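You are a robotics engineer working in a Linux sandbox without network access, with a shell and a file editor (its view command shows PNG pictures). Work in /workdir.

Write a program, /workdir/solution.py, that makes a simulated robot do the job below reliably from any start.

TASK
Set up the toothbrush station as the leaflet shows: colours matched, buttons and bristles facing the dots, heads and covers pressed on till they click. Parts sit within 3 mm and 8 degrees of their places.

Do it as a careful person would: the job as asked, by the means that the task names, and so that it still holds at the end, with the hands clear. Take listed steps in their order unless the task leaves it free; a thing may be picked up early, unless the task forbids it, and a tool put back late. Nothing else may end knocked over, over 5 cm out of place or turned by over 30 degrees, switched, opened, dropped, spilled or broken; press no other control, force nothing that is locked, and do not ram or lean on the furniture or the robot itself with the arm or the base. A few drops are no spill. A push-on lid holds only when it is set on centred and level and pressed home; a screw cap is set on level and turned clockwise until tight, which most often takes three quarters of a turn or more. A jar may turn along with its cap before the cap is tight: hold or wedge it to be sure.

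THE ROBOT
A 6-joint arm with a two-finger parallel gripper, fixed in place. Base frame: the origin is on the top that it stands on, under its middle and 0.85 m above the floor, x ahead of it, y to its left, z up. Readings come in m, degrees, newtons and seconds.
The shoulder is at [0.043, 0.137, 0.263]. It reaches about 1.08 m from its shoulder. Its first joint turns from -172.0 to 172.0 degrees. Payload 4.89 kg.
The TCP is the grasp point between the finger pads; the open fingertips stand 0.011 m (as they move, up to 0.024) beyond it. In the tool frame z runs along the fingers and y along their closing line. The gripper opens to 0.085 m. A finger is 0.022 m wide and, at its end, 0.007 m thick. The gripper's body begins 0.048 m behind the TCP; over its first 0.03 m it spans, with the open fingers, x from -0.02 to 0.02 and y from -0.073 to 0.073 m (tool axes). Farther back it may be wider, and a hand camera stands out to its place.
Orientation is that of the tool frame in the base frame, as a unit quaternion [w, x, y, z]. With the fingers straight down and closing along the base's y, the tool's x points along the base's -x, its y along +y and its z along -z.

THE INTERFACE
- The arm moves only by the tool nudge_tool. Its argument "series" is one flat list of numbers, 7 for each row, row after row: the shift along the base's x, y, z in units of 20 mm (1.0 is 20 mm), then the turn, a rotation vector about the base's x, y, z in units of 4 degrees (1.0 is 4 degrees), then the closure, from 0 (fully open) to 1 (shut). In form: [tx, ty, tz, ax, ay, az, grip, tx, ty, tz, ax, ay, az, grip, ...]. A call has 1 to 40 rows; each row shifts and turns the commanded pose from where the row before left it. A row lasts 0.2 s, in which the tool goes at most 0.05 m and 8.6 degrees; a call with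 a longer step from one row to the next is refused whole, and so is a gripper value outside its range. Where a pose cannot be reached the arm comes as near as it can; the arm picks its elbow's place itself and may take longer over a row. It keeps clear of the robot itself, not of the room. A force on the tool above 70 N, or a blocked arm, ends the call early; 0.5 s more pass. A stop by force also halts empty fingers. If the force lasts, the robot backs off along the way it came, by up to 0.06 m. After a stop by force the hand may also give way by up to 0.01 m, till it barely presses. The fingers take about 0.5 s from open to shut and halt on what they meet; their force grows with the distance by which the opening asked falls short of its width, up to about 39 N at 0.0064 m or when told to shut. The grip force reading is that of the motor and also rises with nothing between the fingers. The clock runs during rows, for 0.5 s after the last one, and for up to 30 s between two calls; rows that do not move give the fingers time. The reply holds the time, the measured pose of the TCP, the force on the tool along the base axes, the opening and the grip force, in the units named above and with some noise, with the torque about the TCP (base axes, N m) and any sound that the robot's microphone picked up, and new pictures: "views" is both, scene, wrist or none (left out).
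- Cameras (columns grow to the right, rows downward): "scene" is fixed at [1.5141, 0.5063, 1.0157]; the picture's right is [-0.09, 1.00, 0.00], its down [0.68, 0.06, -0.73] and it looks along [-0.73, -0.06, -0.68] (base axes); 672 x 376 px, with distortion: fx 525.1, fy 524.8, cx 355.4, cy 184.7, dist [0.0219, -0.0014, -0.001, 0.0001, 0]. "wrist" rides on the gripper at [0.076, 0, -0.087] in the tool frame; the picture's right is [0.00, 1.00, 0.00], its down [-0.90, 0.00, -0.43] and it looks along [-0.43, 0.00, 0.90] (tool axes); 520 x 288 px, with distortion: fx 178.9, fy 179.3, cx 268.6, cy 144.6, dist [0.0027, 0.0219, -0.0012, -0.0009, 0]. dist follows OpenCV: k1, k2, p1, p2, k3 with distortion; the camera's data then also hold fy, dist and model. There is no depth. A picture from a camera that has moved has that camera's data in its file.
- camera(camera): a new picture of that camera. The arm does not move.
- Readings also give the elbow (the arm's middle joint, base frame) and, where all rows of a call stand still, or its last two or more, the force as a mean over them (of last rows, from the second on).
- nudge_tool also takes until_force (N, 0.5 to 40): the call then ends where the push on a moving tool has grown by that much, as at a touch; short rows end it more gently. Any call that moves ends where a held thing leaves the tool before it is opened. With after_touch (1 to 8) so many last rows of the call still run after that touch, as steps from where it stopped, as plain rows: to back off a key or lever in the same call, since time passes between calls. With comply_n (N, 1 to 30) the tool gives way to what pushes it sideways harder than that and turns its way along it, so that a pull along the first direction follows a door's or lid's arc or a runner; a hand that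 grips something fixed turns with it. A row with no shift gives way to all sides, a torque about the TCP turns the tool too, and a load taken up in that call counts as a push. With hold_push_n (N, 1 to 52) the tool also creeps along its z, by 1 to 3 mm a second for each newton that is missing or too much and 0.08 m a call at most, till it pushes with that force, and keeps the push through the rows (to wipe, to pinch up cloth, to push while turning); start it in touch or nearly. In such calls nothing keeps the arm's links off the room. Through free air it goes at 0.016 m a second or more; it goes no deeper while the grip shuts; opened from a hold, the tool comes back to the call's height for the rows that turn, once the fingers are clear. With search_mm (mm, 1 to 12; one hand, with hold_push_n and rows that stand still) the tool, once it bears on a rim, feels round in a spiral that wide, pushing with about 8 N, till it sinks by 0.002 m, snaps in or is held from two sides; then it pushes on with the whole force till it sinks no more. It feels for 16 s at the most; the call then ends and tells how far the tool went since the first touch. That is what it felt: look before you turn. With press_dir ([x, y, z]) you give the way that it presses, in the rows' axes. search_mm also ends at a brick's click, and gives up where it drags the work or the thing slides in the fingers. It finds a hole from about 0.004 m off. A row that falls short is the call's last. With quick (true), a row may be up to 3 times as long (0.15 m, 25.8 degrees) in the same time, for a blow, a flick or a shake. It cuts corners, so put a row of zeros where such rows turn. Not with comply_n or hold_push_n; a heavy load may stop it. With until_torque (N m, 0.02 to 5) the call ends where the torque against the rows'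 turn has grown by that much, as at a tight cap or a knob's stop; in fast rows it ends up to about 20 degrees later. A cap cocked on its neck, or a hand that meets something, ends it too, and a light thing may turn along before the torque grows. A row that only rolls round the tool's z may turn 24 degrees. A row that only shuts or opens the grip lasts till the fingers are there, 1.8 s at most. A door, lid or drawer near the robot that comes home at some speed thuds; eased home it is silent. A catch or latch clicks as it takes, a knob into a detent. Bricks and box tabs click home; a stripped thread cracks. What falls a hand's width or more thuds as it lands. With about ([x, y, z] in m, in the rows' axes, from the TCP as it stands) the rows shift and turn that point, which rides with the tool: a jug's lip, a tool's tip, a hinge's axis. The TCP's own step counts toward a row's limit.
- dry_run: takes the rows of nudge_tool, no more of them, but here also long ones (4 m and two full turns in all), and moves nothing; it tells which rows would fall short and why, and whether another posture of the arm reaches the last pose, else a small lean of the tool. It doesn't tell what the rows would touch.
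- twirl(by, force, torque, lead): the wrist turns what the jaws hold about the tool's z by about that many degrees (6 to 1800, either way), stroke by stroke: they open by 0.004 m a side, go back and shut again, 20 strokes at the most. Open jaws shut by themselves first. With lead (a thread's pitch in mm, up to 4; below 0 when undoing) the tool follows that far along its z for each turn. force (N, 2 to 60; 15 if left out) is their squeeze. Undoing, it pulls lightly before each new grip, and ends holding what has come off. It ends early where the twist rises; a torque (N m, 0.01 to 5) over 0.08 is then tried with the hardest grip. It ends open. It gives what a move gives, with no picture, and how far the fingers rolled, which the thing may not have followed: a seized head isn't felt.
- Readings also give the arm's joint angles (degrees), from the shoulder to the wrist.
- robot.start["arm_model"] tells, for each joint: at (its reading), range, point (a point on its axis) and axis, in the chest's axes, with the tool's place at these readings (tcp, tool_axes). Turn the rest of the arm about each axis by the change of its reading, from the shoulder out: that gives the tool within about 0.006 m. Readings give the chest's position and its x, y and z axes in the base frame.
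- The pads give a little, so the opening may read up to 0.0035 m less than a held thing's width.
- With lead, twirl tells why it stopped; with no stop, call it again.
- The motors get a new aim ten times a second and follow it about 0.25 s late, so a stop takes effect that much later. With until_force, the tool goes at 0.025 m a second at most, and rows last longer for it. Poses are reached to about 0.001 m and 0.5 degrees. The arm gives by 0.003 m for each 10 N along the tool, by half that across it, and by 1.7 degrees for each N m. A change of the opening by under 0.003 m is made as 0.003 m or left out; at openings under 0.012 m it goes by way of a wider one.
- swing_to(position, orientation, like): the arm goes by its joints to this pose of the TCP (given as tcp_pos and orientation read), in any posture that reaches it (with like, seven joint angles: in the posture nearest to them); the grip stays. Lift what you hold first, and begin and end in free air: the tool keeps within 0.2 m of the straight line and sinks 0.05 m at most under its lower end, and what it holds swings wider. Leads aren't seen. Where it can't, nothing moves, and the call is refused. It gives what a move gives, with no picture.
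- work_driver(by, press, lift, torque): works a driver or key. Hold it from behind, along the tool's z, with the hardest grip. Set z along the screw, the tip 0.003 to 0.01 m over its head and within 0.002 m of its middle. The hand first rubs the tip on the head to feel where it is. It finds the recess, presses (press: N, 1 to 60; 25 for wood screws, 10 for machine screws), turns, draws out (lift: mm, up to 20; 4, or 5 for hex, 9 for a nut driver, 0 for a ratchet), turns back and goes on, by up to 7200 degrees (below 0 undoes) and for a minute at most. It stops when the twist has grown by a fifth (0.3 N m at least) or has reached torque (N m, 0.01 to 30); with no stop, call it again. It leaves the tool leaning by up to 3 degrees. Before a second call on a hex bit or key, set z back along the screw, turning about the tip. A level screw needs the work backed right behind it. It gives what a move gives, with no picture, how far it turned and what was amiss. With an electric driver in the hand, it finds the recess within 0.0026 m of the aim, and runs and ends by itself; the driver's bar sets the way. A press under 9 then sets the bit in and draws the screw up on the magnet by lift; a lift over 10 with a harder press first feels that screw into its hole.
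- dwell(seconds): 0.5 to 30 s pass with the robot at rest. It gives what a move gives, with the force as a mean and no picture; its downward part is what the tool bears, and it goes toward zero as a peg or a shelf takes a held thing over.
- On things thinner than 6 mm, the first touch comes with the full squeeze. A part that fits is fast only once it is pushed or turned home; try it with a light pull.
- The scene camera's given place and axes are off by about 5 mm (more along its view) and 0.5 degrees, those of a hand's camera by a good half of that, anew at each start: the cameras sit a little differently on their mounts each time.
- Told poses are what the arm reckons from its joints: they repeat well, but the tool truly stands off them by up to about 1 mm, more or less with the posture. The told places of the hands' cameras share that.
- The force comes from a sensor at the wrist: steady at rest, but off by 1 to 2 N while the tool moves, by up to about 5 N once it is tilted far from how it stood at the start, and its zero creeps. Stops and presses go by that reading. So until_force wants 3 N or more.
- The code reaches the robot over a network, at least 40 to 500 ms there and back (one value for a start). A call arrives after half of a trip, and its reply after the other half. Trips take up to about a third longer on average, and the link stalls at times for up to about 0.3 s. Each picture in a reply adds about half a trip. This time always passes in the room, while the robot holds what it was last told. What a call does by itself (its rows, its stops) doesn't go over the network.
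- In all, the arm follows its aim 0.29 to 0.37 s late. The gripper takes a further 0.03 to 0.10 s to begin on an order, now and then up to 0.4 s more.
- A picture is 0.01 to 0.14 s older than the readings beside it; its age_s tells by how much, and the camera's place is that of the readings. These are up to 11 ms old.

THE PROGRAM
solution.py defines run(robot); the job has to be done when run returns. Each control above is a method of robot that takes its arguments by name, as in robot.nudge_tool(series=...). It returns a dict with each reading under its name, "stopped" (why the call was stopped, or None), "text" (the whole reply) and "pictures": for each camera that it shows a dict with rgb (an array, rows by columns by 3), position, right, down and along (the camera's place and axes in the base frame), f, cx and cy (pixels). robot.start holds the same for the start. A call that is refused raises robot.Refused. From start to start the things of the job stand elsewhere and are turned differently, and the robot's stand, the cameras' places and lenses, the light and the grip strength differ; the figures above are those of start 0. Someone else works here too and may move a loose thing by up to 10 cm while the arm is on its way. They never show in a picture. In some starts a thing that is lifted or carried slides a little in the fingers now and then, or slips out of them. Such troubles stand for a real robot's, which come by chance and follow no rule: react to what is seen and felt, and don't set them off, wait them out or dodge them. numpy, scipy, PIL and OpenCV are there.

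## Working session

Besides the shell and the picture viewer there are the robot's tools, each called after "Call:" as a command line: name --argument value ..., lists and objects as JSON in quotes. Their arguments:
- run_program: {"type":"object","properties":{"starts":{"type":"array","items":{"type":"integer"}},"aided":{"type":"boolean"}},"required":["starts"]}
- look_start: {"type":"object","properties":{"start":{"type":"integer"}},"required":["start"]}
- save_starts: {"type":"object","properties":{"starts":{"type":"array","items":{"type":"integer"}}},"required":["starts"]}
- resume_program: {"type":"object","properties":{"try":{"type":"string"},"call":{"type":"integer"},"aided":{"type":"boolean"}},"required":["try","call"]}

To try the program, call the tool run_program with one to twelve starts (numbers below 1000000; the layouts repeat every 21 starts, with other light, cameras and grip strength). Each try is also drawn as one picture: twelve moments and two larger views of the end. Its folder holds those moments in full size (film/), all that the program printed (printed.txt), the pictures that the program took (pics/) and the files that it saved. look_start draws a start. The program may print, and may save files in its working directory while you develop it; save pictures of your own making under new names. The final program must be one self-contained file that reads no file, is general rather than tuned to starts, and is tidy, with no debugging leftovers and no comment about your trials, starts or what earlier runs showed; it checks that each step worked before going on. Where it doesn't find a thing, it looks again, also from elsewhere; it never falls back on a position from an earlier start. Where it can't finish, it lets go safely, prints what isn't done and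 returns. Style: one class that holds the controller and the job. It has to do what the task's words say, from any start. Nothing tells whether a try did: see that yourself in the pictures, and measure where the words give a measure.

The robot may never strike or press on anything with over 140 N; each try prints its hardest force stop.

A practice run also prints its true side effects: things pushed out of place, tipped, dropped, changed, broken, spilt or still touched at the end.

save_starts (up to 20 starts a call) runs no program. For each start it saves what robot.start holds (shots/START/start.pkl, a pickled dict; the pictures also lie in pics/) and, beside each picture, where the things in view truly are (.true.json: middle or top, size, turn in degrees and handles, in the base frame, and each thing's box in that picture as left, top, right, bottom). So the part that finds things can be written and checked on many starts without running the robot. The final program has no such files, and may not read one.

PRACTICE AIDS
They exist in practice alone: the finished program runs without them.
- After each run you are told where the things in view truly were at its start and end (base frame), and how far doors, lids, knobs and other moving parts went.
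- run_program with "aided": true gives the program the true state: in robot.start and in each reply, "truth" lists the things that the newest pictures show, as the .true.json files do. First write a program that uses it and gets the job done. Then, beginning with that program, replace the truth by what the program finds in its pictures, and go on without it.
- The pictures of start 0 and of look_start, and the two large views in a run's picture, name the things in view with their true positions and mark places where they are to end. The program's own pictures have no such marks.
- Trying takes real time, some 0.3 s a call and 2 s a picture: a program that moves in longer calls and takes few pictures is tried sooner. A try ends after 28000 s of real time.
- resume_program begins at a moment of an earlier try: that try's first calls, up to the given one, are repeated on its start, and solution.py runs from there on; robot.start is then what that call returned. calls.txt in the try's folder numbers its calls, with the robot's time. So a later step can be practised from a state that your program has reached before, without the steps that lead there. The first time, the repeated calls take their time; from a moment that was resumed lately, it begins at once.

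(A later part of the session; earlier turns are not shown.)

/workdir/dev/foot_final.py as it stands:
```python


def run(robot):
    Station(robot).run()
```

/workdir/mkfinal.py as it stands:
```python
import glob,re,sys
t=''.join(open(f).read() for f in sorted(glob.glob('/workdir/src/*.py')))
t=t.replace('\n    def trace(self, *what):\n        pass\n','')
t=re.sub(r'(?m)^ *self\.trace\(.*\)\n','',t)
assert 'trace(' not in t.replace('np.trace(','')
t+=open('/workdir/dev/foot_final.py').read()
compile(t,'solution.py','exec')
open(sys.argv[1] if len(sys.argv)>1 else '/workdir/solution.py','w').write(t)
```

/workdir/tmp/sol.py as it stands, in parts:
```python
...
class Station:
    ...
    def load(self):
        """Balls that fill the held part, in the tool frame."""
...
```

Call:
run_program --starts '[119,106,126,128,131,132,134,136,139,142]' --aided true

```text
start 119: the program ran to its end; ended at 1461 s after 646 calls; force stops 0; side effects: none; picture: runs/027_start119/film.png
truly, at the start (base frame, m): toothbrush dock middle [0.733, -0.057, 0.024], turned -103.0 degrees; bamboo deck plate middle [0.938, -0.057, 0.021], turned 0.0 degrees; blue toothbrush handle middle [0.408, 0.022, 0.076], turned 6.0 degrees; blue name ring middle [0.491, -0.09, 0.01], turned 6.0 degrees; pink toothbrush handle middle [0.477, 0.029, 0.076], turned 6.0 degrees; pink name ring middle [0.352, -0.106, 0.01], turned 6.0 degrees; green toothbrush handle middle [0.338, 0.014, 0.076], turned 6.0 degrees; green name ring middle [0.421, -0.098, 0.01], turned 6.0 degrees; white rinsing cup middle [1.085, 0.027, 0.049], turned 0.0 degrees; toothpaste tube with the red cap middle [1.088, -0.073, 0.068], turned 0.0 degrees; blue brush head middle [0.345, -0.046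, 0.038], turned 6.0 degrees; clear head cover middle [0.995, 0.215, 0.013], turned -43.0 degrees; pink brush head middle [0.415, -0.038, 0.038], turned 6.0 degrees; clear head cover middle [0.915, 0.053, 0.03], turned 0.0 degrees; green brush head middle [0.484, -0.031, 0.038], turned 6.0 degrees; clear head cover middle [0.965, 0.053, 0.03], turned 0.0 degrees
truly, at the end (base frame, m): toothbrush dock middle [0.733, -0.057, 0.024], turned -103.0 degrees; bamboo deck plate middle [0.734, -0.056, 0.037], turned -104.0 degrees; blue toothbrush handle middle [0.715, 0.012, 0.084], turned -105.0 degrees; blue name ring middle [0.715, 0.012, 0.13], turned 20.0 degrees; pink toothbrush handle middle [0.7, -0.048, 0.084], turned -105.0 degrees; pink name ring middle [0.7, -0.048, 0.13], turned 26.0 degrees; green toothbrush handle middle [0.685, -0.108, 0.084], turned -104.0 degrees; green name ring middle [0.685, -0.108, 0.13], turned -3.0 degrees; white rinsing cup middle [0.77, -0.024, 0.057], turned 17.0 degrees; toothpaste tube with the red cap middle [0.75, -0.106, 0.076], turned -104.0 degrees; blue brush head middle [0.714, 0.012, 0.166], turned -104.0 degrees; clear head cover middle [0.685, -0.108, 0.182], turned 66.0 degrees; pink brush head middle [0.7, -0.048, 0.166], turned -105.0 degrees; clear head cover middle [0.7, -0.048, 0.182], turned -16.0 degrees; green brush head middle [0.685, -0.108, 0.166], turned -105.0 degrees; clear head cover middle [0.715, 0.012, 0.182], turned 0.0 degrees
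Setback: the third cover is no longer where it was
The toothbrush station is set up.
ppla 1.4/-1 | ccup 1.2 | ttub 1.1/-1 | bhan 1.9/-2 | phan 1.4/-2 | ghan 1.7/-1 | brin 1.9 | prin 1.4 | grin 1.7 | bhea 1.1/-1 | phea 1.4/-2 | ghea 1.7/-2 | fcov 1.9 | scov 1.4 | tcov 1.7
notes ['moved cover0', 'the third cover is no longer where it was', 'search ', 'search third cover', 'twist'] cpu 120

start 106: the program ran to its end; ended at 1434 s after 660 calls; force stops 0; side effects: none; picture: runs/027_start106/film.png
truly, at the start (base frame, m): toothbrush dock middle [0.68, -0.054, 0.024], turned 97.0 degrees; bamboo deck plate middle [0.926, -0.075, 0.021], turned 2.0 degrees; blue toothbrush handle middle [0.421, 0.03, 0.076], turned 0.0 degrees; blue name ring middle [0.492, -0.09, 0.01], turned 0.0 degrees; pink toothbrush handle middle [0.491, 0.03, 0.076], turned 0.0 degrees; pink name ring middle [0.352, -0.091, 0.01], turned 0.0 degrees; green toothbrush handle middle [0.351, 0.029, 0.076], turned 0.0 degrees; green name ring middle [0.422, -0.09, 0.01], turned 0.0 degrees; white rinsing cup middle [1.004, 0.038, 0.049], turned -174.0 degrees; toothpaste tube with the red cap middle [1.087, -0.029, 0.068], turned -127.0 degrees; blue brush head middle [0.352, -0.031, 0.038], turned 0.0 degrees; clear head cover middle [0.848, 0.032, 0.03], turned 2.0 degrees; pink brush head middle [0.422, -0.03, 0.038], turned 0.0 degrees; clear head cover middle [0.898, 0.034, 0.03], turned 2.0 degrees; green brush head middle [0.492, -0.03, 0.038], turned 0.0 degrees; clear head cover middle [0.948, 0.036, 0.03], turned 2.0 degrees
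truly, at the end (base frame, m): toothbrush dock middle [0.68, -0.054, 0.024], turned 97.0 degrees; bamboo deck plate middle [0.679, -0.053, 0.037], turned 97.0 degrees; blue toothbrush handle middle [0.722, -0.11, 0.084], turned 96.0 degrees; blue name ring middle [0.721, -0.11, 0.13], turned 21.0 degrees; pink toothbrush handle middle [0.715, -0.049, 0.084], turned 97.0 degrees; pink name ring middle [0.714, -0.049, 0.13], turned 15.0 degrees; green toothbrush handle middle [0.706, 0.012, 0.084], turned 92.0 degrees; green name ring middle [0.706, 0.012, 0.13], turned 6.0 degrees; white rinsing cup middle [0.658, -0.097, 0.057], turned -178.0 degrees; toothpaste tube with the red cap middle [0.646, -0.012, 0.076], turned 97.0 degrees; blue brush head middle [0.722, -0.11, 0.166], turned 96.0 degrees; clear head cover middle [0.707, 0.012, 0.182], turned -7.0 degrees; pink brush head middle [0.715, -0.049, 0.166], turned 97.0 degrees; clear head cover middle [0.722, -0.11, 0.182], turned -12.0 degrees; green brush head middle [0.707, 0.012, 0.166], turned 95.0 degrees; clear head cover middle [0.715, -0.049, 0.182], turned -1.0 degrees
The toothbrush station is set up.
ppla 1.4/0 | ccup 0.4 | ttub 1.4/0 | bhan 1.3/-1 | phan 1.1/0 | ghan 0.7/-5 | brin 1.6 | prin 0.8 | grin 0.7 | bhea 1.3/-1 | phea 1.1/0 | ghea 0.4/-2 | fcov 1.3 | scov 1.1 | tcov 0.4
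notes [] cpu 91

start 126: the program ran to its end; ended at 1171 s after 552 calls; force stops 0; side effects: none; picture: runs/027_start126/film.png
truly, at the start (base frame, m): toothbrush dock middle [0.494, 0.452, 0.024], turned 54.0 degrees; bamboo deck plate middle [0.721, 0.605, 0.021], turned 45.0 degrees; blue toothbrush handle middle [0.254, 0.282, 0.076], turned 49.0 degrees; blue name ring middle [0.391, 0.256, 0.01], turned 49.0 degrees; pink toothbrush handle middle [0.3, 0.335, 0.076], turned 49.0 degrees; pink name ring middle [0.299, 0.15, 0.01], turned 49.0 degrees; green toothbrush handle middle [0.208, 0.229, 0.076], turned 49.0 degrees; green name ring middle [0.345, 0.203, 0.01], turned 49.0 degrees; white rinsing cup middle [0.766, 0.768, 0.049], turned 45.0 degrees; toothpaste tube with the red cap middle [0.839, 0.7, 0.068], turned 45.0 degrees; blue brush head middle [0.254, 0.19, 0.038], turned 49.0 degrees; clear head cover middle [0.592, 0.632, 0.03], turned 45.0 degrees; pink brush head middle [0.3, 0.242, 0.038], turned 49.0 degrees; clear head cover middle [0.627, 0.667, 0.03], turned 45.0 degrees; green brush head middle [0.346, 0.295, 0.038], turned 49.0 degrees; clear head cover middle [0.663, 0.702, 0.03], turned 45.0 degrees
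truly, at the end (base frame, m): toothbrush dock middle [0.494, 0.452, 0.024], turned 54.0 degrees; bamboo deck plate middle [0.495, 0.452, 0.037], turned 54.0 degrees; blue toothbrush handle middle [0.486, 0.381, 0.084], turned 53.0 degrees; blue name ring middle [0.486, 0.381, 0.13], turned 75.0 degrees; pink toothbrush handle middle [0.523, 0.432, 0.084], turned 53.0 degrees; pink name ring middle [0.522, 0.432, 0.13], turned 86.0 degrees; green toothbrush handle middle [0.559, 0.481, 0.084], turned 53.0 degrees; green name ring middle [0.559, 0.481, 0.13], turned 63.0 degrees; white rinsing cup middle [0.448, 0.436, 0.057], turned 74.0 degrees; toothpaste tube with the red cap middle [0.5, 0.504, 0.076], turned 54.0 degrees; blue brush head middle [0.487, 0.381, 0.166], turned 54.0 degrees; clear head cover middle [0.559, 0.481, 0.182], turned 49.0 degrees; pink brush head middle [0.523, 0.432, 0.166], turned 53.0 degrees; clear head cover middle [0.486, 0.381, 0.182], turned 47.0 degrees; green brush head middle [0.559, 0.481, 0.166], turned 54.0 degrees; clear head cover middle [0.522, 0.432, 0.182], turned 39.0 degrees
The toothbrush station is set up.
ppla 1.0/0 | ccup 0.3 | ttub 1.9/0 | bhan 0.8/-1 | phan 1.1/-1 | ghan 1.1/-1 | brin 0.8 | prin 0.3 | grin 1.1 | bhea 1.6/0 | phea 1.1/-1 | ghea 1.1/0 | fcov 0.8 | scov 0.3 | tcov 1.1
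notes ['search pink ring'] cpu 87

start 128: the program ran to its end; ended at 1295 s after 608 calls; force stops 0; side effects: none; picture: runs/027_start128/film.png
truly, at the start (base frame, m): toothbrush dock middle [0.691, -0.073, 0.024], turned -161.0 degrees; bamboo deck plate middle [0.943, -0.064, 0.021], turned -2.0 degrees; blue toothbrush handle middle [0.398, 0.019, 0.076], turned 1.0 degrees; blue name ring middle [0.47, -0.1, 0.01], turned 1.0 degrees; pink toothbrush handle middle [0.468, 0.02, 0.076], turned 1.0 degrees; pink name ring middle [0.33, -0.102, 0.01], turned 1.0 degrees; green toothbrush handle middle [0.328, 0.018, 0.076], turned 1.0 degrees; green name ring middle [0.4, -0.101, 0.01], turned 1.0 degrees; white rinsing cup middle [1.092, 0.016, 0.049], turned -2.0 degrees; toothpaste tube with the red cap middle [1.092, -0.084, 0.068], turned -2.0 degrees; blue brush head middle [0.329, -0.042, 0.038], turned 1.0 degrees; clear head cover middle [0.855, 0.043, 0.019], turned -91.0 degrees; pink brush head middle [0.399, -0.041, 0.038], turned 1.0 degrees; clear head cover middle [1.017, 0.047, 0.019], turned 171.0 degrees; green brush head middle [0.469, -0.04, 0.038], turned 1.0 degrees; clear head cover middle [0.973, 0.045, 0.03], turned -2.0 degrees
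truly, at the end (base frame, m): toothbrush dock middle [0.691, -0.073, 0.024], turned -161.0 degrees; bamboo deck plate middle [0.691, -0.074, 0.037], turned -161.0 degrees; blue toothbrush handle middle [0.739, -0.021, 0.084], turned -159.0 degrees; blue name ring middle [0.738, -0.021, 0.13], turned 13.0 degrees; pink toothbrush handle middle [0.68, -0.04, 0.084], turned -161.0 degrees; pink name ring middle [0.68, -0.04, 0.13], turned 4.0 degrees; green toothbrush handle middle [0.621, -0.061, 0.084], turned -161.0 degrees; green name ring middle [0.622, -0.061, 0.13], turned 11.0 degrees; white rinsing cup middle [0.739, -0.086, 0.057], turned 12.0 degrees; toothpaste tube with the red cap middle [0.657, -0.113, 0.076], turned -161.0 degrees; blue brush head middle [0.739, -0.021, 0.166], turned -160.0 degrees; clear head cover middle [0.739, -0.021, 0.182], turned -55.0 degrees; pink brush head middle [0.679, -0.04, 0.166], turned -160.0 degrees; clear head cover middle [0.622, -0.061, 0.182], turned -107.0 degrees; green brush head middle [0.621, -0.06, 0.166], turned -161.0 degrees; clear head cover middle [0.68, -0.04, 0.182], turned 38.0 degrees
The toothbrush station is set up.
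ppla 1.0/0 | ccup 1.2 | ttub 0.8/0 | bhan 1.0/2 | phan 0.4/0 | ghan 0.5/0 | brin 0.9 | prin 0.4 | grin 1.0 | bhea 1.0/1 | phea 0.9/1 | ghea 0.6/0 | fcov 1.0 | scov 0.4 | tcov 1.0
notes ['moved cover1'] cpu 95

start 131: the program ran to its end; ended at 1316 s after 563 calls; force stops 0; side effects: none; picture: runs/027_start131/film.png
truly, at the start (base frame, m): toothbrush dock middle [0.457, -0.538, 0.024], turned -55.0 degrees; bamboo deck plate middle [0.623, -0.703, 0.021], turned -45.0 degrees; blue toothbrush handle middle [0.317, -0.285, 0.076], turned -42.0 degrees; blue name ring middle [0.29, -0.421, 0.01], turned -42.0 degrees; pink toothbrush handle middle [0.37, -0.331, 0.076], turned -42.0 degrees; pink name ring middle [0.185, -0.328, 0.01], turned -42.0 degrees; green toothbrush handle middle [0.265, -0.238, 0.076], turned -42.0 degrees; green name ring middle [0.238, -0.375, 0.01], turned -42.0 degrees; white rinsing cup middle [0.786, -0.748, 0.049], turned -45.0 degrees; toothpaste tube with the red cap middle [0.718, -0.821, 0.068], turned -45.0 degrees; blue brush head middle [0.225, -0.283, 0.038], turned -42.0 degrees; clear head cover middle [0.649, -0.574, 0.03], turned -45.0 degrees; pink brush head middle [0.277, -0.33, 0.038], turned -42.0 degrees; clear head cover middle [0.744, -0.694, 0.019], turned -122.0 degrees; green brush head middle [0.33, -0.376, 0.038], turned -42.0 degrees; clear head cover middle [0.708, -0.624, 0.019], turned 126.0 degrees
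truly, at the end (base frame, m): toothbrush dock middle [0.457, -0.538, 0.024], turned -55.0 degrees; bamboo deck plate middle [0.457, -0.538, 0.037], turned -55.0 degrees; blue toothbrush handle middle [0.393, -0.508, 0.084], turned -55.0 degrees; blue name ring middle [0.393, -0.508, 0.13], turned -24.0 degrees; pink toothbrush handle middle [0.428, -0.558, 0.084], turned -54.0 degrees; pink name ring middle [0.428, -0.558, 0.13], turned -24.0 degrees; green toothbrush handle middle [0.464, -0.609, 0.084], turned -55.0 degrees; green name ring middle [0.464, -0.609, 0.13], turned -23.0 degrees; white rinsing cup middle [0.456, -0.49, 0.057], turned -6.0 degrees; toothpaste tube with the red cap middle [0.505, -0.56, 0.076], turned -53.0 degrees; blue brush head middle [0.393, -0.508, 0.166], turned -55.0 degrees; clear head cover middle [0.429, -0.558, 0.182], turned -48.0 degrees; pink brush head middle [0.428, -0.558, 0.166], turned -55.0 degrees; clear head cover middle [0.393, -0.508, 0.182], turned -169.0 degrees; green brush head middle [0.464, -0.609, 0.166], turned -56.0 degrees; clear head cover middle [0.464, -0.609, 0.182], turned -160.0 degrees
The toothbrush station is set up.
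ppla 0.0/0 | ccup 0.8 | ttub 1.0/2 | bhan 1.0/0 | phan 0.8/1 | ghan 0.5/0 | brin 1.0 | prin 0.8 | grin 0.5 | bhea 1.0/0 | phea 0.8/0 | ghea 0.5/-1 | fcov 1.0 | scov 0.3 | tcov 0.5
notes ['moved cover1'] cpu 95

start 132: the program ran to its end; ended at 1328 s after 604 calls; force stops 0; side effects: none; picture: runs/027_start132/film.png
truly, at the start (base frame, m): toothbrush dock middle [0.665, -0.05, 0.024], turned -133.0 degrees; bamboo deck plate middle [0.925, -0.064, 0.021], turned 0.0 degrees; blue toothbrush handle middle [0.406, 0.028, 0.076], turned 0.0 degrees; blue name ring middle [0.476, -0.092, 0.01], turned 0.0 degrees; pink toothbrush handle middle [0.476, 0.028, 0.076], turned 0.0 degrees; pink name ring middle [0.336, -0.093, 0.01], turned 0.0 degrees; green toothbrush handle middle [0.336, 0.027, 0.076], turned 0.0 degrees; green name ring middle [0.406, -0.092, 0.01], turned 0.0 degrees; white rinsing cup middle [1.071, 0.021, 0.049], turned 0.0 degrees; toothpaste tube with the red cap middle [1.075, -0.079, 0.068], turned 0.0 degrees; blue brush head middle [0.336, -0.033, 0.038], turned 0.0 degrees; clear head cover middle [0.851, 0.045, 0.03], turned 0.0 degrees; pink brush head middle [0.406, -0.033, 0.038], turned 0.0 degrees; clear head cover middle [1.107, 0.095, 0.013], turned 177.0 degrees; green brush head middle [0.476, -0.032, 0.038], turned 0.0 degrees; clear head cover middle [0.948, 0.103, 0.013], turned 91.0 degrees
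truly, at the end (base frame, m): toothbrush dock middle [0.666, -0.05, 0.024], turned -133.0 degrees; bamboo deck plate middle [0.666, -0.049, 0.037], turned -133.0 degrees; blue toothbrush handle middle [0.682, 0.019, 0.084], turned -133.0 degrees; blue name ring middle [0.683, 0.019, 0.13], turned 28.0 degrees; pink toothbrush handle middle [0.641, -0.025, 0.084], turned -133.0 degrees; pink name ring middle [0.64, -0.025, 0.13], turned 19.0 degrees; green toothbrush handle middle [0.598, -0.071, 0.084], turned -132.0 degrees; green name ring middle [0.598, -0.071, 0.13], turned 15.0 degrees; white rinsing cup middle [0.714, -0.039, 0.057], turned 17.0 degrees; toothpaste tube with the red cap middle [0.655, -0.102, 0.076], turned -134.0 degrees; blue brush head middle [0.682, 0.019, 0.166], turned -133.0 degrees; clear head cover middle [0.641, -0.025, 0.182], turned -6.0 degrees; pink brush head middle [0.641, -0.025, 0.166], turned -135.0 degrees; clear head cover middle [0.599, -0.071, 0.182], turned -81.0 degrees; green brush head middle [0.598, -0.071, 0.166], turned -135.0 degrees; clear head cover middle [0.682, 0.019, 0.182], turned 180.0 degrees
The toothbrush station is set up.
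ppla 1.0/0 | ccup 0.8 | ttub 0.5/-1 | bhan 1.1/0 | phan 1.5/0 | ghan 0.9/1 | brin 0.1 | prin 1.7 | grin 0.9 | bhea 1.1/0 | phea 1.5/-2 | ghea 0.9/-2 | fcov 1.1 | scov 1.5 | tcov 1.0
notes [] cpu 104

start 134: the program ran to its end; ended at 1234 s after 577 calls; force stops 0; side effects: none; picture: runs/027_start134/film.png
truly, at the start (base frame, m): toothbrush dock middle [0.707, -0.05, 0.024], turned -89.0 degrees; bamboo deck plate middle [0.946, -0.069, 0.021], turned 1.0 degrees; blue toothbrush handle middle [0.401, 0.014, 0.076], turned -4.0 degrees; blue name ring middle [0.462, -0.111, 0.01], turned -4.0 degrees; pink toothbrush handle middle [0.471, 0.009, 0.076], turned -4.0 degrees; pink name ring middle [0.323, -0.101, 0.01], turned -4.0 degrees; green toothbrush handle middle [0.331, 0.019, 0.076], turned -4.0 degrees; green name ring middle [0.392, -0.106, 0.01], turned -4.0 degrees; white rinsing cup middle [1.104, 0.006, 0.049], turned 176.0 degrees; toothpaste tube with the red cap middle [1.096, -0.083, 0.068], turned 1.0 degrees; blue brush head middle [0.327, -0.041, 0.038], turned -4.0 degrees; clear head cover middle [0.871, 0.04, 0.03], turned 1.0 degrees; pink brush head middle [0.397, -0.046, 0.038], turned -4.0 degrees; clear head cover middle [1.034, 0.094, 0.013], turned -179.0 degrees; green brush head middle [0.467, -0.051, 0.038], turned -4.0 degrees; clear head cover middle [0.971, 0.041, 0.03], turned 1.0 degrees
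truly, at the end (base frame, m): toothbrush dock middle [0.707, -0.05, 0.024], turned -89.0 degrees; bamboo deck plate middle [0.706, -0.05, 0.037], turned -89.0 degrees; blue toothbrush handle middle [0.672, 0.011, 0.084], turned -89.0 degrees; blue name ring middle [0.671, 0.011, 0.13], turned 9.0 degrees; pink toothbrush handle middle [0.673, -0.05, 0.084], turned -90.0 degrees; pink name ring middle [0.673, -0.05, 0.13], turned 4.0 degrees; green toothbrush handle middle [0.674, -0.112, 0.084], turned -89.0 degrees; green name ring middle [0.673, -0.112, 0.13], turned 5.0 degrees; white rinsing cup middle [0.733, -0.009, 0.057], turned -143.0 degrees; toothpaste tube with the red cap middle [0.735, -0.095, 0.076], turned -90.0 degrees; blue brush head middle [0.671, 0.011, 0.166], turned -89.0 degrees; clear head cover middle [0.674, -0.112, 0.182], turned -1.0 degrees; pink brush head middle [0.673, -0.05, 0.166], turned -90.0 degrees; clear head cover middle [0.673, -0.05, 0.182], turned 162.0 degrees; green brush head middle [0.673, -0.112, 0.166], turned -90.0 degrees; clear head cover middle [0.672, 0.011, 0.182], turned 1.0 degrees
The toothbrush station is set up.
ppla 1.0/0 | ccup 1.0 | ttub 0.6/-1 | bhan 0.7/0 | phan 0.8/-1 | ghan 0.7/0 | brin 0.6 | prin 0.8 | grin 0.8 | bhea 0.6/0 | phea 0.8/-1 | ghea 0.8/-1 | fcov 0.7 | scov 0.8 | tcov 0.7
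notes ['search second cover'] cpu 93

start 136: the program ran to its end; ended at 1597 s after 664 calls; force stops 0; side effects: none; picture: runs/027_start136/film.png
truly, at the start (base frame, m): toothbrush dock middle [0.66, -0.046, 0.024], turned 136.0 degrees; bamboo deck plate middle [0.915, -0.068, 0.021], turned -4.0 degrees; blue toothbrush handle middle [0.402, 0.023, 0.076], turned -6.0 degrees; blue name ring middle [0.459, -0.104, 0.01], turned -6.0 degrees; pink toothbrush handle middle [0.472, 0.015, 0.076], turned -6.0 degrees; pink name ring middle [0.32, -0.088, 0.01], turned -6.0 degrees; green toothbrush handle middle [0.333, 0.031, 0.076], turned -6.0 degrees; green name ring middle [0.389, -0.096, 0.01], turned -6.0 degrees; white rinsing cup middle [1.068, 0.004, 0.049], turned -4.0 degrees; toothpaste tube with the red cap middle [1.063, -0.096, 0.068], turned -4.0 degrees; blue brush head middle [0.326, -0.029, 0.038], turned -6.0 degrees; clear head cover middle [0.85, 0.046, 0.03], turned -4.0 degrees; pink brush head middle [0.396, -0.037, 0.038], turned -6.0 degrees; clear head cover middle [0.922, 0.038, 0.019], turned 173.0 degrees; green brush head middle [0.465, -0.045, 0.038], turned -6.0 degrees; clear head cover middle [0.975, 0.042, 0.019], turned 161.0 degrees
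truly, at the end (base frame, m): toothbrush dock middle [0.66, -0.046, 0.024], turned 136.0 degrees; bamboo deck plate middle [0.661, -0.047, 0.037], turned 136.0 degrees; blue toothbrush handle middle [0.729, -0.065, 0.084], turned 135.0 degrees; blue name ring middle [0.729, -0.065, 0.13], turned 1.0 degrees; pink toothbrush handle middle [0.685, -0.022, 0.084], turned 134.0 degrees; pink name ring middle [0.685, -0.022, 0.13], turned -6.0 degrees; green toothbrush handle middle [0.641, 0.022, 0.084], turned 136.0 degrees; green name ring middle [0.641, 0.022, 0.13], turned 19.0 degrees; white rinsing cup middle [0.67, -0.093, 0.057], turned -2.0 degrees; toothpaste tube with the red cap middle [0.608, -0.035, 0.076], turned 139.0 degrees; blue brush head middle [0.729, -0.065, 0.166], turned 137.0 degrees; clear head cover middle [0.685, -0.022, 0.182], turned -18.0 degrees; pink brush head middle [0.685, -0.022, 0.166], turned 133.0 degrees; clear head cover middle [0.641, 0.022, 0.182], turned -22.0 degrees; green brush head middle [0.641, 0.022, 0.166], turned 136.0 degrees; clear head cover middle [0.729, -0.065, 0.182], turned -58.0 degrees
Setback: the hand met something on its way to the third cover
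The toothbrush station is set up.
ppla 1.4/0 | ccup 0.7 | ttub 0.7/3 | bhan 0.9/-1 | phan 1.3/-2 | ghan 1.6/0 | brin 0.9 | prin 1.3 | grin 1.6 | bhea 0.9/1 | phea 1.3/-3 | ghea 1.6/0 | fcov 0.9 | scov 1.3 | tcov 1.6
notes ['moved cover1', 'moved cover2', 'the hand met something on its way to the third cover', 'search ', 'twist'] cpu 100

start 139: the program ran to its end; ended at 1472 s after 620 calls; force stops 0; side effects: none; picture: runs/027_start139/film.png
truly, at the start (base frame, m): toothbrush dock middle [0.675, -0.018, 0.024], turned 14.0 degrees; bamboo deck plate middle [0.928, -0.08, 0.021], turned 1.0 degrees; blue toothbrush handle middle [0.399, 0.016, 0.076], turned -3.0 degrees; blue name ring middle [0.461, -0.108, 0.01], turned -3.0 degrees; pink toothbrush handle middle [0.469, 0.012, 0.076], turned -3.0 degrees; pink name ring middle [0.322, -0.099, 0.01], turned -3.0 degrees; green toothbrush handle middle [0.329, 0.021, 0.076], turned -3.0 degrees; green name ring middle [0.392, -0.103, 0.01], turned -3.0 degrees; white rinsing cup middle [1.074, 0.006, 0.049], turned 1.0 degrees; toothpaste tube with the red cap middle [1.083, -0.127, 0.068], turned 112.0 degrees; blue brush head middle [0.325, -0.04, 0.038], turned -3.0 degrees; clear head cover middle [0.855, 0.032, 0.019], turned -86.0 degrees; pink brush head middle [0.395, -0.044, 0.038], turned -3.0 degrees; clear head cover middle [1.013, 0.017, 0.019], turned -66.0 degrees; green brush head middle [0.465, -0.048, 0.038], turned -3.0 degrees; clear head cover middle [0.913, 0.034, 0.019], turned 56.0 degrees
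truly, at the end (base frame, m): toothbrush dock middle [0.675, -0.018, 0.024], turned 14.0 degrees; bamboo deck plate middle [0.676, -0.018, 0.037], turned 14.0 degrees; blue toothbrush handle middle [0.624, -0.067, 0.084], turned 17.0 degrees; blue name ring middle [0.623, -0.067, 0.13], turned 9.0 degrees; pink toothbrush handle middle [0.684, -0.053, 0.084], turned 15.0 degrees; pink name ring middle [0.684, -0.053, 0.13], turned 8.0 degrees; green toothbrush handle middle [0.744, -0.037, 0.084], turned 13.0 degrees; green name ring middle [0.744, -0.037, 0.13], turned 48.0 degrees; white rinsing cup middle [0.63, -0.001, 0.057], turned 31.0 degrees; toothpaste tube with the red cap middle [0.713, 0.019, 0.076], turned 16.0 degrees; blue brush head middle [0.624, -0.067, 0.166], turned 16.0 degrees; clear head cover middle [0.684, -0.052, 0.182], turned -110.0 degrees; pink brush head middle [0.684, -0.053, 0.166], turned 14.0 degrees; clear head cover middle [0.624, -0.067, 0.182], turned -101.0 degrees; green brush head middle [0.744, -0.037, 0.166], turned 12.0 degrees; clear head cover middle [0.744, -0.037, 0.182], turned -30.0 degrees
The toothbrush station is set up.
ppla 1.0/0 | ccup 0.5 | ttub 1.1/2 | bhan 1.0/3 | phan 1.7/1 | ghan 0.7/-1 | brin 0.6 | prin 1.7 | grin 0.7 | bhea 1.0/2 | phea 1.7/0 | ghea 0.7/-2 | fcov 1.0 | scov 0.8 | tcov 0.7
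notes [] cpu 102

start 142: the program ran to its end; ended at 1216 s after 535 calls; force stops 0; side effects: none; picture: runs/027_start142/film.png
truly, at the start (base frame, m): toothbrush dock middle [0.639, -0.053, 0.024], turned 105.0 degrees; bamboo deck plate middle [0.955, -0.063, 0.021], turned 1.0 degrees; blue toothbrush handle middle [0.418, 0.02, 0.076], turned 2.0 degrees; blue name ring middle [0.492, -0.097, 0.01], turned 2.0 degrees; pink toothbrush handle middle [0.488, 0.023, 0.076], turned 2.0 degrees; pink name ring middle [0.352, -0.102, 0.01], turned 2.0 degrees; green toothbrush handle middle [0.348, 0.018, 0.076], turned 2.0 degrees; green name ring middle [0.422, -0.1, 0.01], turned 2.0 degrees; white rinsing cup middle [1.116, 0.022, 0.049], turned -58.0 degrees; toothpaste tube with the red cap middle [1.106, -0.076, 0.068], turned 1.0 degrees; blue brush head middle [0.35, -0.042, 0.038], turned 2.0 degrees; clear head cover middle [0.88, 0.045, 0.03], turned 1.0 degrees; pink brush head middle [0.42, -0.04, 0.038], turned 2.0 degrees; clear head cover middle [0.93, 0.046, 0.03], turned 1.0 degrees; green brush head middle [0.49, -0.038, 0.038], turned 2.0 degrees; clear head cover middle [0.98, 0.047, 0.03], turned 1.0 degrees
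truly, at the end (base frame, m): toothbrush dock middle [0.639, -0.053, 0.024], turned 105.0 degrees; bamboo deck plate middle [0.64, -0.054, 0.037], turned 105.0 degrees; blue toothbrush handle middle [0.689, -0.105, 0.084], turned 105.0 degrees; blue name ring middle [0.689, -0.104, 0.13], turned 17.0 degrees; pink toothbrush handle middle [0.673, -0.045, 0.084], turned 105.0 degrees; pink name ring middle [0.673, -0.045, 0.13], turned 14.0 degrees; green toothbrush handle middle [0.656, 0.015, 0.084], turned 106.0 degrees; green name ring middle [0.657, 0.015, 0.13], turned 33.0 degrees; white rinsing cup middle [0.624, -0.1, 0.057], turned -42.0 degrees; toothpaste tube with the red cap middle [0.6, -0.018, 0.076], turned 105.0 degrees; blue brush head middle [0.69, -0.105, 0.166], turned 106.0 degrees; clear head cover middle [0.673, -0.045, 0.182], turned -7.0 degrees; pink brush head middle [0.673, -0.045, 0.166], turned 106.0 degrees; clear head cover middle [0.656, 0.015, 0.182], turned -1.0 degrees; green brush head middle [0.657, 0.015, 0.166], turned 106.0 degrees; clear head cover middle [0.689, -0.105, 0.182], turned 2.0 degrees
The toothbrush station is set up.
ppla 1.4/0 | ccup 1.7 | ttub 1.6/0 | bhan 1.2/0 | phan 1.1/0 | ghan 0.9/1 | brin 0.6 | prin 1.1 | grin 1.1 | bhea 1.9/1 | phea 1.1/1 | ghea 1.1/1 | fcov 1.2 | scov 1.1 | tcov 0.9
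notes [] cpu 81
```

```bash
cd /workdir; python mkfinal.py; for s in 119 128 131 136; do echo "== $s"; grep -B3 -A3 -E "MOVED|SETBACK" runs/027_start$s/dev.log | cut -c1-150; done; for s in 126 134; do echo "== $s"; grep -B3 -A3 -E "search" runs/027_start$s/dev.log | cut -c1-150; done
```

```text
== 119
[154 358s] locate tube 3 share 0.79 n388 margin 0.21 err[ 1.3  0.9 -0.7] y-0 t0/0
[154 358s] off seat tube 1.1mm 4.4deg
[154 358s] == ck stand_up third cover
[158 373s] !!! MOVED cover0 [995. 215.  13.] -> [1043.  242.   13.] -53.0 90
[158 373s] locate third cover 2 share 0.51 n130 margin 0.11 err[-47.7 -25.2  -0.3] t91/90
[158 373s] take third cover 1.0 0.024 (0.014, 90, 35, True)
[161 380s] gone? third cover True share 0.00 n64
[161 380s] SETBACK the third cover is no longer where it was []
[165 402s] search set()
[173 414s] examine third cover 4 share 0.00 n144 err[-44.  -17.6   2. ] t95/90
[173 414s] gone? third cover False share 0.00 n143
== 128
[29 96s] locate plate 2 share 0.91 n341 margin 0.38 err[-1.1 -0.4  0.1] y0 t0/0
[29 96s] take plate 5.5 0.006 (0.014, 'cup', 90)
[32 105s] examine plate 3 share 0.94 n508 err[-1.1 -0.5  0.1] y0 t0/0
[39 117s] !!! MOVED cover1 [1017.   47.   19.] -> [1019.   53.   19.] 81.0 90
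[39 117s] load plate kept err[-0.1 -0.7  0.4] y-1 t0/0 | fit err[ 0.  -0.3  0.4] y-1 t0/0 share 0.81 n133
[39 117s]   gap 0.042 49.1
[43 123s] locate dock 2 share 0.99 n71 margin 0.36 err[-0.4 -1.3 -0.1] y-1 t0/0
== 131
[29 101s] locate plate 2 share 1.00 n344 margin 0.49 err[ 1.2 -0.4  0.4] y0 t0/0
[29 101s] take plate 5.5 0.006 (0.014, 'cup', -90)
[32 106s] examine plate 3 share 0.99 n446 err[ 1.4 -0.4  0.4] y0 t0/0
[39 120s] !!! MOVED cover1 [ 744. -694.   19.] -> [ 739. -691.   19.] 146.0 90
[39 120s] load plate kept err[0.6 0.3 0.2] y0 t0/0 | fit err[1.4 0.4 0.1] y-0 t0/0 share 0.97 n72
[39 120s]   gap 0.042 39.6
[43 129s] locate dock 2 share 0.91 n395 margin 0.66 err[ 0.7 -0.6  0.1] y0 t0/0
== 136
[29 99s] locate plate 2 share 0.95 n337 margin 0.44 err[ 0.2 -0.7  0.2] y-0 t0/0
[29 99s] take plate 5.5 0.006 (0.014, 'cup', -90)
[32 104s] examine plate 3 share 0.94 n439 err[ 0.1 -0.6  0.2] y-0 t0/0
[39 118s] !!! MOVED cover1 [922.  38.  19.] -> [922.  44.  19.] 82.0 90
[39 118s] !!! MOVED cover2 [975.  42.  19.] -> [976.  46.  19.] 69.0 89
[39 118s] load plate kept err[ 0.3  0.3 -0.4] y-0 t0/0 | fit err[ 0.7  0.6 -0.3] y-0 t0/0 share 0.96 n72
[39 118s]   gap 0.042 43.0
[43 126s] locate dock 2 share 0.97 n445 margin 0.61 err[ 0.5 -0.4 -0. ] y-0 t0/0
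--
[209 462s] locate third cover 2 share 0.93 n132 margin 0.34 err[ 0.9 -0.1 -0.3] t90/90
[209 462s] take third cover 9.5 0.032 (0.007, 65, True)
[212 475s] examine third cover 3 share 0.85 n202 err[ 0.9 -0.  -0.4] t89/90
[215 482s] SETBACK the hand met something on its way to the third cover []
[219 496s] search set()
[231 534s] locate third cover 2 share 0.88 n133 margin 0.45 err[ 0.2  0.2 -0.6] t91/90
[231 534s] take third cover -3.0 0.032 (0.014, 65, True)
== 126
[271 556s] == ck install pink ring
[275 567s] examine pink handle 2 share 0.92 n236 err[-0.4  0.1 -0.9] y-1 t0/0
[279 580s] locate pink ring 2 share 0.00 n0 margin 1.00 err[-3.1 -2.2  5.9] t97/0
[279 580s] search {'pink ring'}
[289 607s] detect pink ring (np.float64(0.74), 80, 'err[ 0.4  0.2 -0.1] t0/0')
[293 619s] locate pink ring 2 share 0.81 n160 margin 1.47 err[-0.9  0.1 -0.1] t0/0
[293 619s] take pink ring 9.5 0.011 (0.014, 15, True)
== 134
[453 954s] == ck install second cover
[458 964s] examine pink handle 2 share 0.83 n221 err[ 0.8  0.  -0. ] y-1 t0/0
[462 976s] locate second cover 2 share 0.00 n110 margin 0.06 err[  -1.1 -102.4   10.5] t1/90
[462 976s] search {'second cover'}
[471 997s] detect second cover (np.float64(0.81), 199, 'err[ 0.5  2.  -1. ] t89/90')
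[475 1014s] locate second cover 2 share 0.95 n134 margin 0.27 err[0.8 0.3 0.3] t90/90
[475 1014s] take second cover -3.0 0.032 (0.007, 65, True)
```

```bash
cd /workdir; python - <<'EOF'
import json,glob,numpy as np
fs=sorted(glob.glob('runs/026_start119/pics/*_wrist.json'))
print(json.load(open(fs[3])))
out=[]
for f in fs:
    j=json.load(open(f)); p=j['position']; out.append(f"{f.split('/')[-1][:3]}:{p[0]:.2f},{p[1]:.2f},{p[2]:.2f}")
print(' '.join(out[:90]))
EOF
```

```text
{'position': [0.6463, -0.1264, 0.3373], 'right': [-0.9996, -0.0264, -0.0007], 'down': [-0.0241, 0.9032, 0.4287], 'along': [-0.0107, 0.4286, -0.9035], 'f': 178.9, 'cx': 268.6, 'cy': 144.6, 'fy': 179.3, 'dist': [0.0027, 0.0219, -0.0012, -0.0009, 0], 'model': 'radial', 'age_s': 0.104}
000:0.31,-0.41,0.41 004:0.44,-0.17,0.53 006:0.66,-0.19,0.53 009:0.65,-0.13,0.34 011:0.84,-0.12,0.34 014:0.42,-0.13,0.34 017:0.91,-0.14,0.29 020:0.86,-0.06,0.20 022:0.74,-0.13,0.31 025:0.74,-0.13,0.20 027:0.66,-0.06,0.20 030:0.73,0.02,0.20 032:0.81,-0.05,0.20 035:0.96,-0.05,0.21 037:0.94,0.09,0.14 042:0.95,-0.10,0.19 049:0.95,-0.10,0.18 052:0.89,-0.14,0.24 054:0.69,-0.25,0.22 057:0.69,-0.05,0.18 068:0.67,-0.04,0.21 070:0.69,0.08,0.16 073:0.94,0.06,0.17 075:0.93,-0.07,0.08 079:0.92,0.03,0.13 087:0.96,0.03,0.14 090:0.65,-0.06,0.14 110:0.62,-0.03,0.18 112:0.74,-0.08,0.23 115:0.97,-0.20,0.15 117:1.03,-0.13,0.24 119:1.08,-0.07,0.20 123:0.97,-0.10,0.15 136:0.97,-0.10,0.14 138:0.75,0.02,0.14 155:0.64,-0.00,0.20 157:0.61,-0.15,0.20 159:0.74,-0.10,0.20 161:0.83,0.03,0.16 164:0.89,-0.06,0.13 166:0.92,-0.03,0.16 168:0.87,0.07,0.16 170:0.94,0.11,0.17 173:1.00,0.23,0.17 178:1.02,0.12,0.17 185:1.02,0.12,0.16 188:0.81,0.03,0.15 197:0.90,0.01,0.18 200:0.93,-0.09,0.15 203:0.81,-0.06,0.14 211:0.81,-0.06,0.13 213:0.89,-0.07,0.18 223:0.91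,0.01,0.19 225:0.84,0.10,0.13 227:0.44,-0.09,0.22 229:0.37,-0.16,0.11 233:0.38,-0.05,0.26 240:0.38,-0.05,0.26 243:0.66,0.07,0.26 298:0.57,0.02,0.24 307:0.52,0.07,0.34 309:0.43,-0.04,0.36 311:0.86,-0.03,0.36 313:1.03,-0.01,0.36 315:0.52,0.07,0.19 318:0.52,-0.08,0.19 321:0.57,0.01,0.26 328:0.57,0.01,0.25 330:0.65,0.05,0.26 339:0.61,0.04,0.24 341:0.57,-0.08,0.16 343:0.41,-0.10,0.19 345:0.56,-0.09,0.20 348:0.41,0.00,0.26 355:0.41,0.00,0.26 357:0.70,0.03,0.26 372:0.59,-0.02,0.24 375:0.55,-0.14,0.16 377:0.34,-0.09,0.23 379:0.30,-0.17,0.11 382:0.27,0.05,0.26 389:0.27,0.05,0.26 392:0.74,-0.05,0.26 404:0.58,-0.08,0.24 406:0.54,-0.20,0.16 408:0.61,0.04,0.24 411:0.54,-0.04,0.11 413:0.46,-0.21,0.11 415:0.56,-0.15,0.14 418:0.42,-0.05,0.18
```

```bash
cd /workdir; python - <<'EOF'
import cv2,numpy as np
ims=[cv2.imread(f'runs/026_start119/pics/{n}_wrist.png') for n in (240,243,298,307,328,330)]
for im,n in zip(ims,(240,243,298,307,328,330)): cv2.putText(im,str(n),(5,20),0,.6,(0,255,255),2)
cv2.imwrite('tmp/a.png',np.vstack([np.hstack(ims[i:i+2]) for i in (0,2,4)]))
EOF
awk 'NR>=240 && NR<=308 {printf "%s:%s ", $1,$2}' runs/026_start119/calls.txt
```

```text
240:507.1 241:508.1 242:509.4 243:510.6 244:511.5 245:512.9 246:514.1 247:515.0 248:516.4 249:517.6 250:518.5 251:519.9 252:521.1 253:523.5 254:527.8 255:528.9 256:531.6 257:535.4 258:538.1 259:542.4 260:542.5 261:544.4 262:545.7 263:547.7 264:549.2 265:552.2 266:553.9 267:556.3 268:556.4 269:559.9 270:560.0 271:565.0 272:565.0 273:568.0 274:568.0 275:576.3 276:576.3 277:579.9 278:579.9 279:582.7 280:587.4 281:587.5 282:589.9 283:591.9 284:594.6 285:595.9 286:597.9 287:600.0 288:600.0 289:602.4 290:602.5 291:604.8 292:607.4 293:608.7 294:610.6 295:612.2 296:613.7 297:616.1 298:616.1 299:619.5 300:619.5 301:624.6 302:624.7 303:628.2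 304:628.3 305:630.9 306:637.2 307:637.2 308:639.7 
```

View /workdir/tmp/a.png

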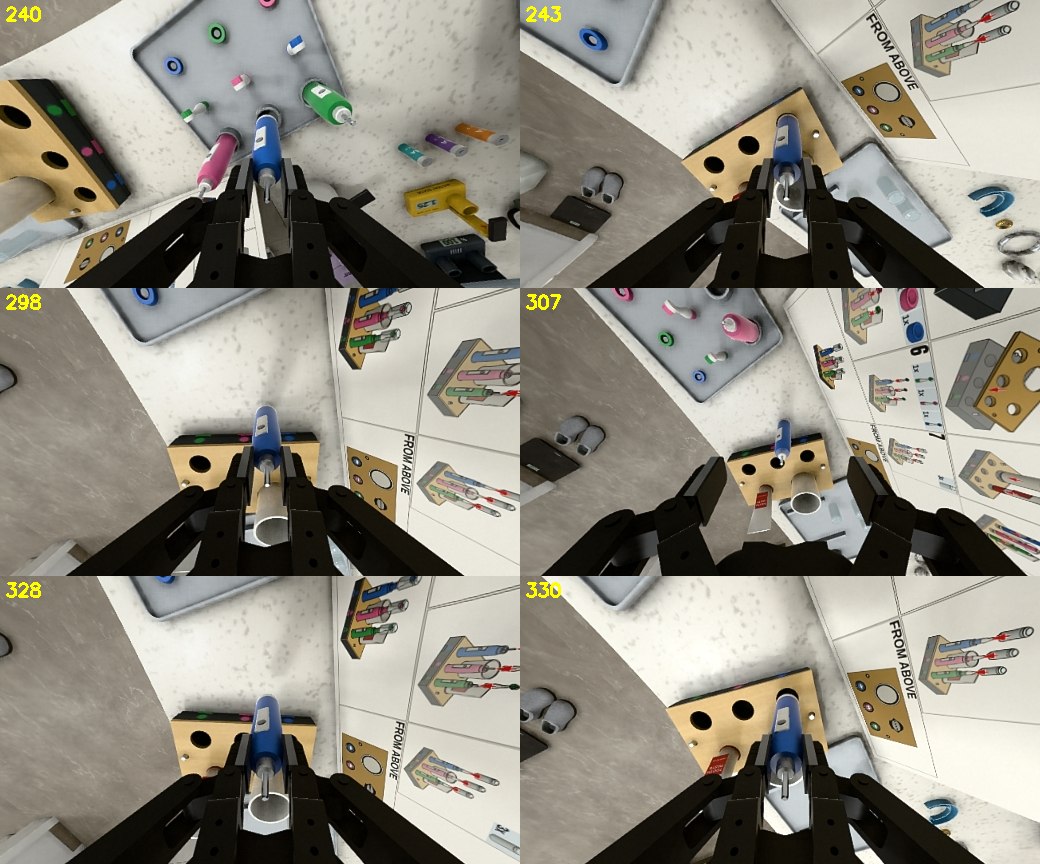

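```bash
cd /workdir; python - <<'EOF'
import re,glob,numpy as np,collections
sh=collections.defaultdict(list)
for f in sorted(glob.glob('runs/0[12]*/dev.log')):
    if int(f[5:8])<17: continue
    for l in open(f):
        m=re.match(r'\[(\d+) .*?load (.*?) kept err\[(.*?)\](.*?)\| fit err\[(.*?)\].*share (\S+) n(\d+)',l)
        if not m: continue
        e=np.array(list(map(float,m.group(3).split()))); k=m.group(2).split()[-1]
        if np.linalg.norm(e)>4: print(f[5:-8],m.group(1),m.group(2),e,m.group(4).strip(),'share',m.group(6),m.group(7))
        else: sh[k].append((float(m.group(6)),int(m.group(7))))
for k,v in sh.items(): v=np.array(v); print(k,len(v),'share pct 1,10,50',np.percentile(v[:,0],[1,10,50]).round(2),'n',np.percentile(v[:,1],[1,10,50]))
EOF
```

```text
017_start2 160 second cover [ 3.4  2.7 -0.1] t0/1 share 0.72 72
019_start11 587 green head [-0.6  4.   0.1] y-7 t1/1 share 0.44 105
019_start11 589 green head [-2.7  3.   0.7] y-7 t1/1 share 0.55 105
019_start14 447 green head [8.4 5.9 0.4] y45 t1/1 share 0.25 122
019_start14 449 green head [ 3.1 -9.2 -0.3] y44 t1/1 share 0.24 123
019_start14 487 green head [-11.9   0.1  -0.5] y-1 t88/89 share 0.53 102
019_start14 490 green head [ 0.2  0.3 11.7] y-16 t0/0 share 0.44 103
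019_start20 465 pink head [ 5.9 -5.6  0.7] y-4 t0/0 share 0.25 110
019_start20 467 pink head [5.8 6.3 0.4] y-4 t0/0 share 0.20 111
019_start28 188 pink handle [-0.3  0.1 15.7] y-1 t0/1 share 0.64 74
019_start28 190 pink handle [ 0.8 -0.8 16. ] y-1 t0/1 share 0.56 77
021_start26 68 cup [-3.7  2.2  1.3] t0/2 share 0.46 139
021_start26 70 cup [-3.9  0.   1.3] t0/1 share 0.39 140
021_start35 603 green head [-0.1 -0.8  9.7] y0 t0/2 share 0.23 117
021_start35 654 green head [-0.3 -0.5  9.1] y1 t1/3 share 0.32 117
021_start35 706 green head [ 0.2 -0.3  9.8] y0 t0/2 share 0.28 117
021_start35 753 green head [ 1.1 -0.3  9.2] y-0 t0/2 share 0.25 117
021_start37 449 second cover [-3.5 -2.1 -0.2] t90/90 share 0.63 68
024_start47 260 green handle [ 0.1 -0.4 13.3] y0 t0/1 share 0.66 77
024_start47 262 green handle [-0.2 -1.  12.7] y1 t0/2 share 0.50 76
024_start47 314 green handle [-0.3 -1.6 13.3] y1 t0/1 share 0.56 75
024_start47 365 green handle [ 1.8 -2.4 16. ] y3 t0/3 share 0.26 74
024_start47 369 green handle [ 2.3 -1.3 16.3] y4 t0/3 share 0.30 73
025_start81 467 pink head [11.9 -6.  10.1] y-25 t0/67 share 0.33 46
025_start81 522 pink head [ 0.6 -3.  10.1] y-12 t89/111 share 0.34 137
025_start86 162 third cover [-3.5  1.4 -2.9] t91/87 share 0.98 59
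025_start86 164 third cover [-0.1  7.   2.6] t0/5 share 0.70 69
027_start126 144 blue handle [ 0.7 -0.8 11.5] y-0 t0/0 share 0.60 114
027_start126 146 blue handle [ 0.3 -0.6 11.4] y0 t0/0 share 0.66 114
plate 138 share pct 1,10,50 [0.6  0.78 0.95] n [69. 71. 75.]
cup 132 share pct 1,10,50 [0.37 0.42 0.55] n [87.31 89.   89.  ]
tube 156 share pct 1,10,50 [0.27 0.34 0.44] n [51.55 60.   88.  ]
handle 398 share pct 1,10,50 [0.46 0.59 0.72] n [66. 83. 93.]
ring 378 share pct 1,10,50 [0.38 0.52 0.82] n [80. 80. 80.]
head 388 share pct 1,10,50 [0.38 0.49 0.66] n [ 99.  106.7 116. ]
cover 594 share pct 1,10,50 [0.41 0.54 0.69] n [40. 68. 70.]
```

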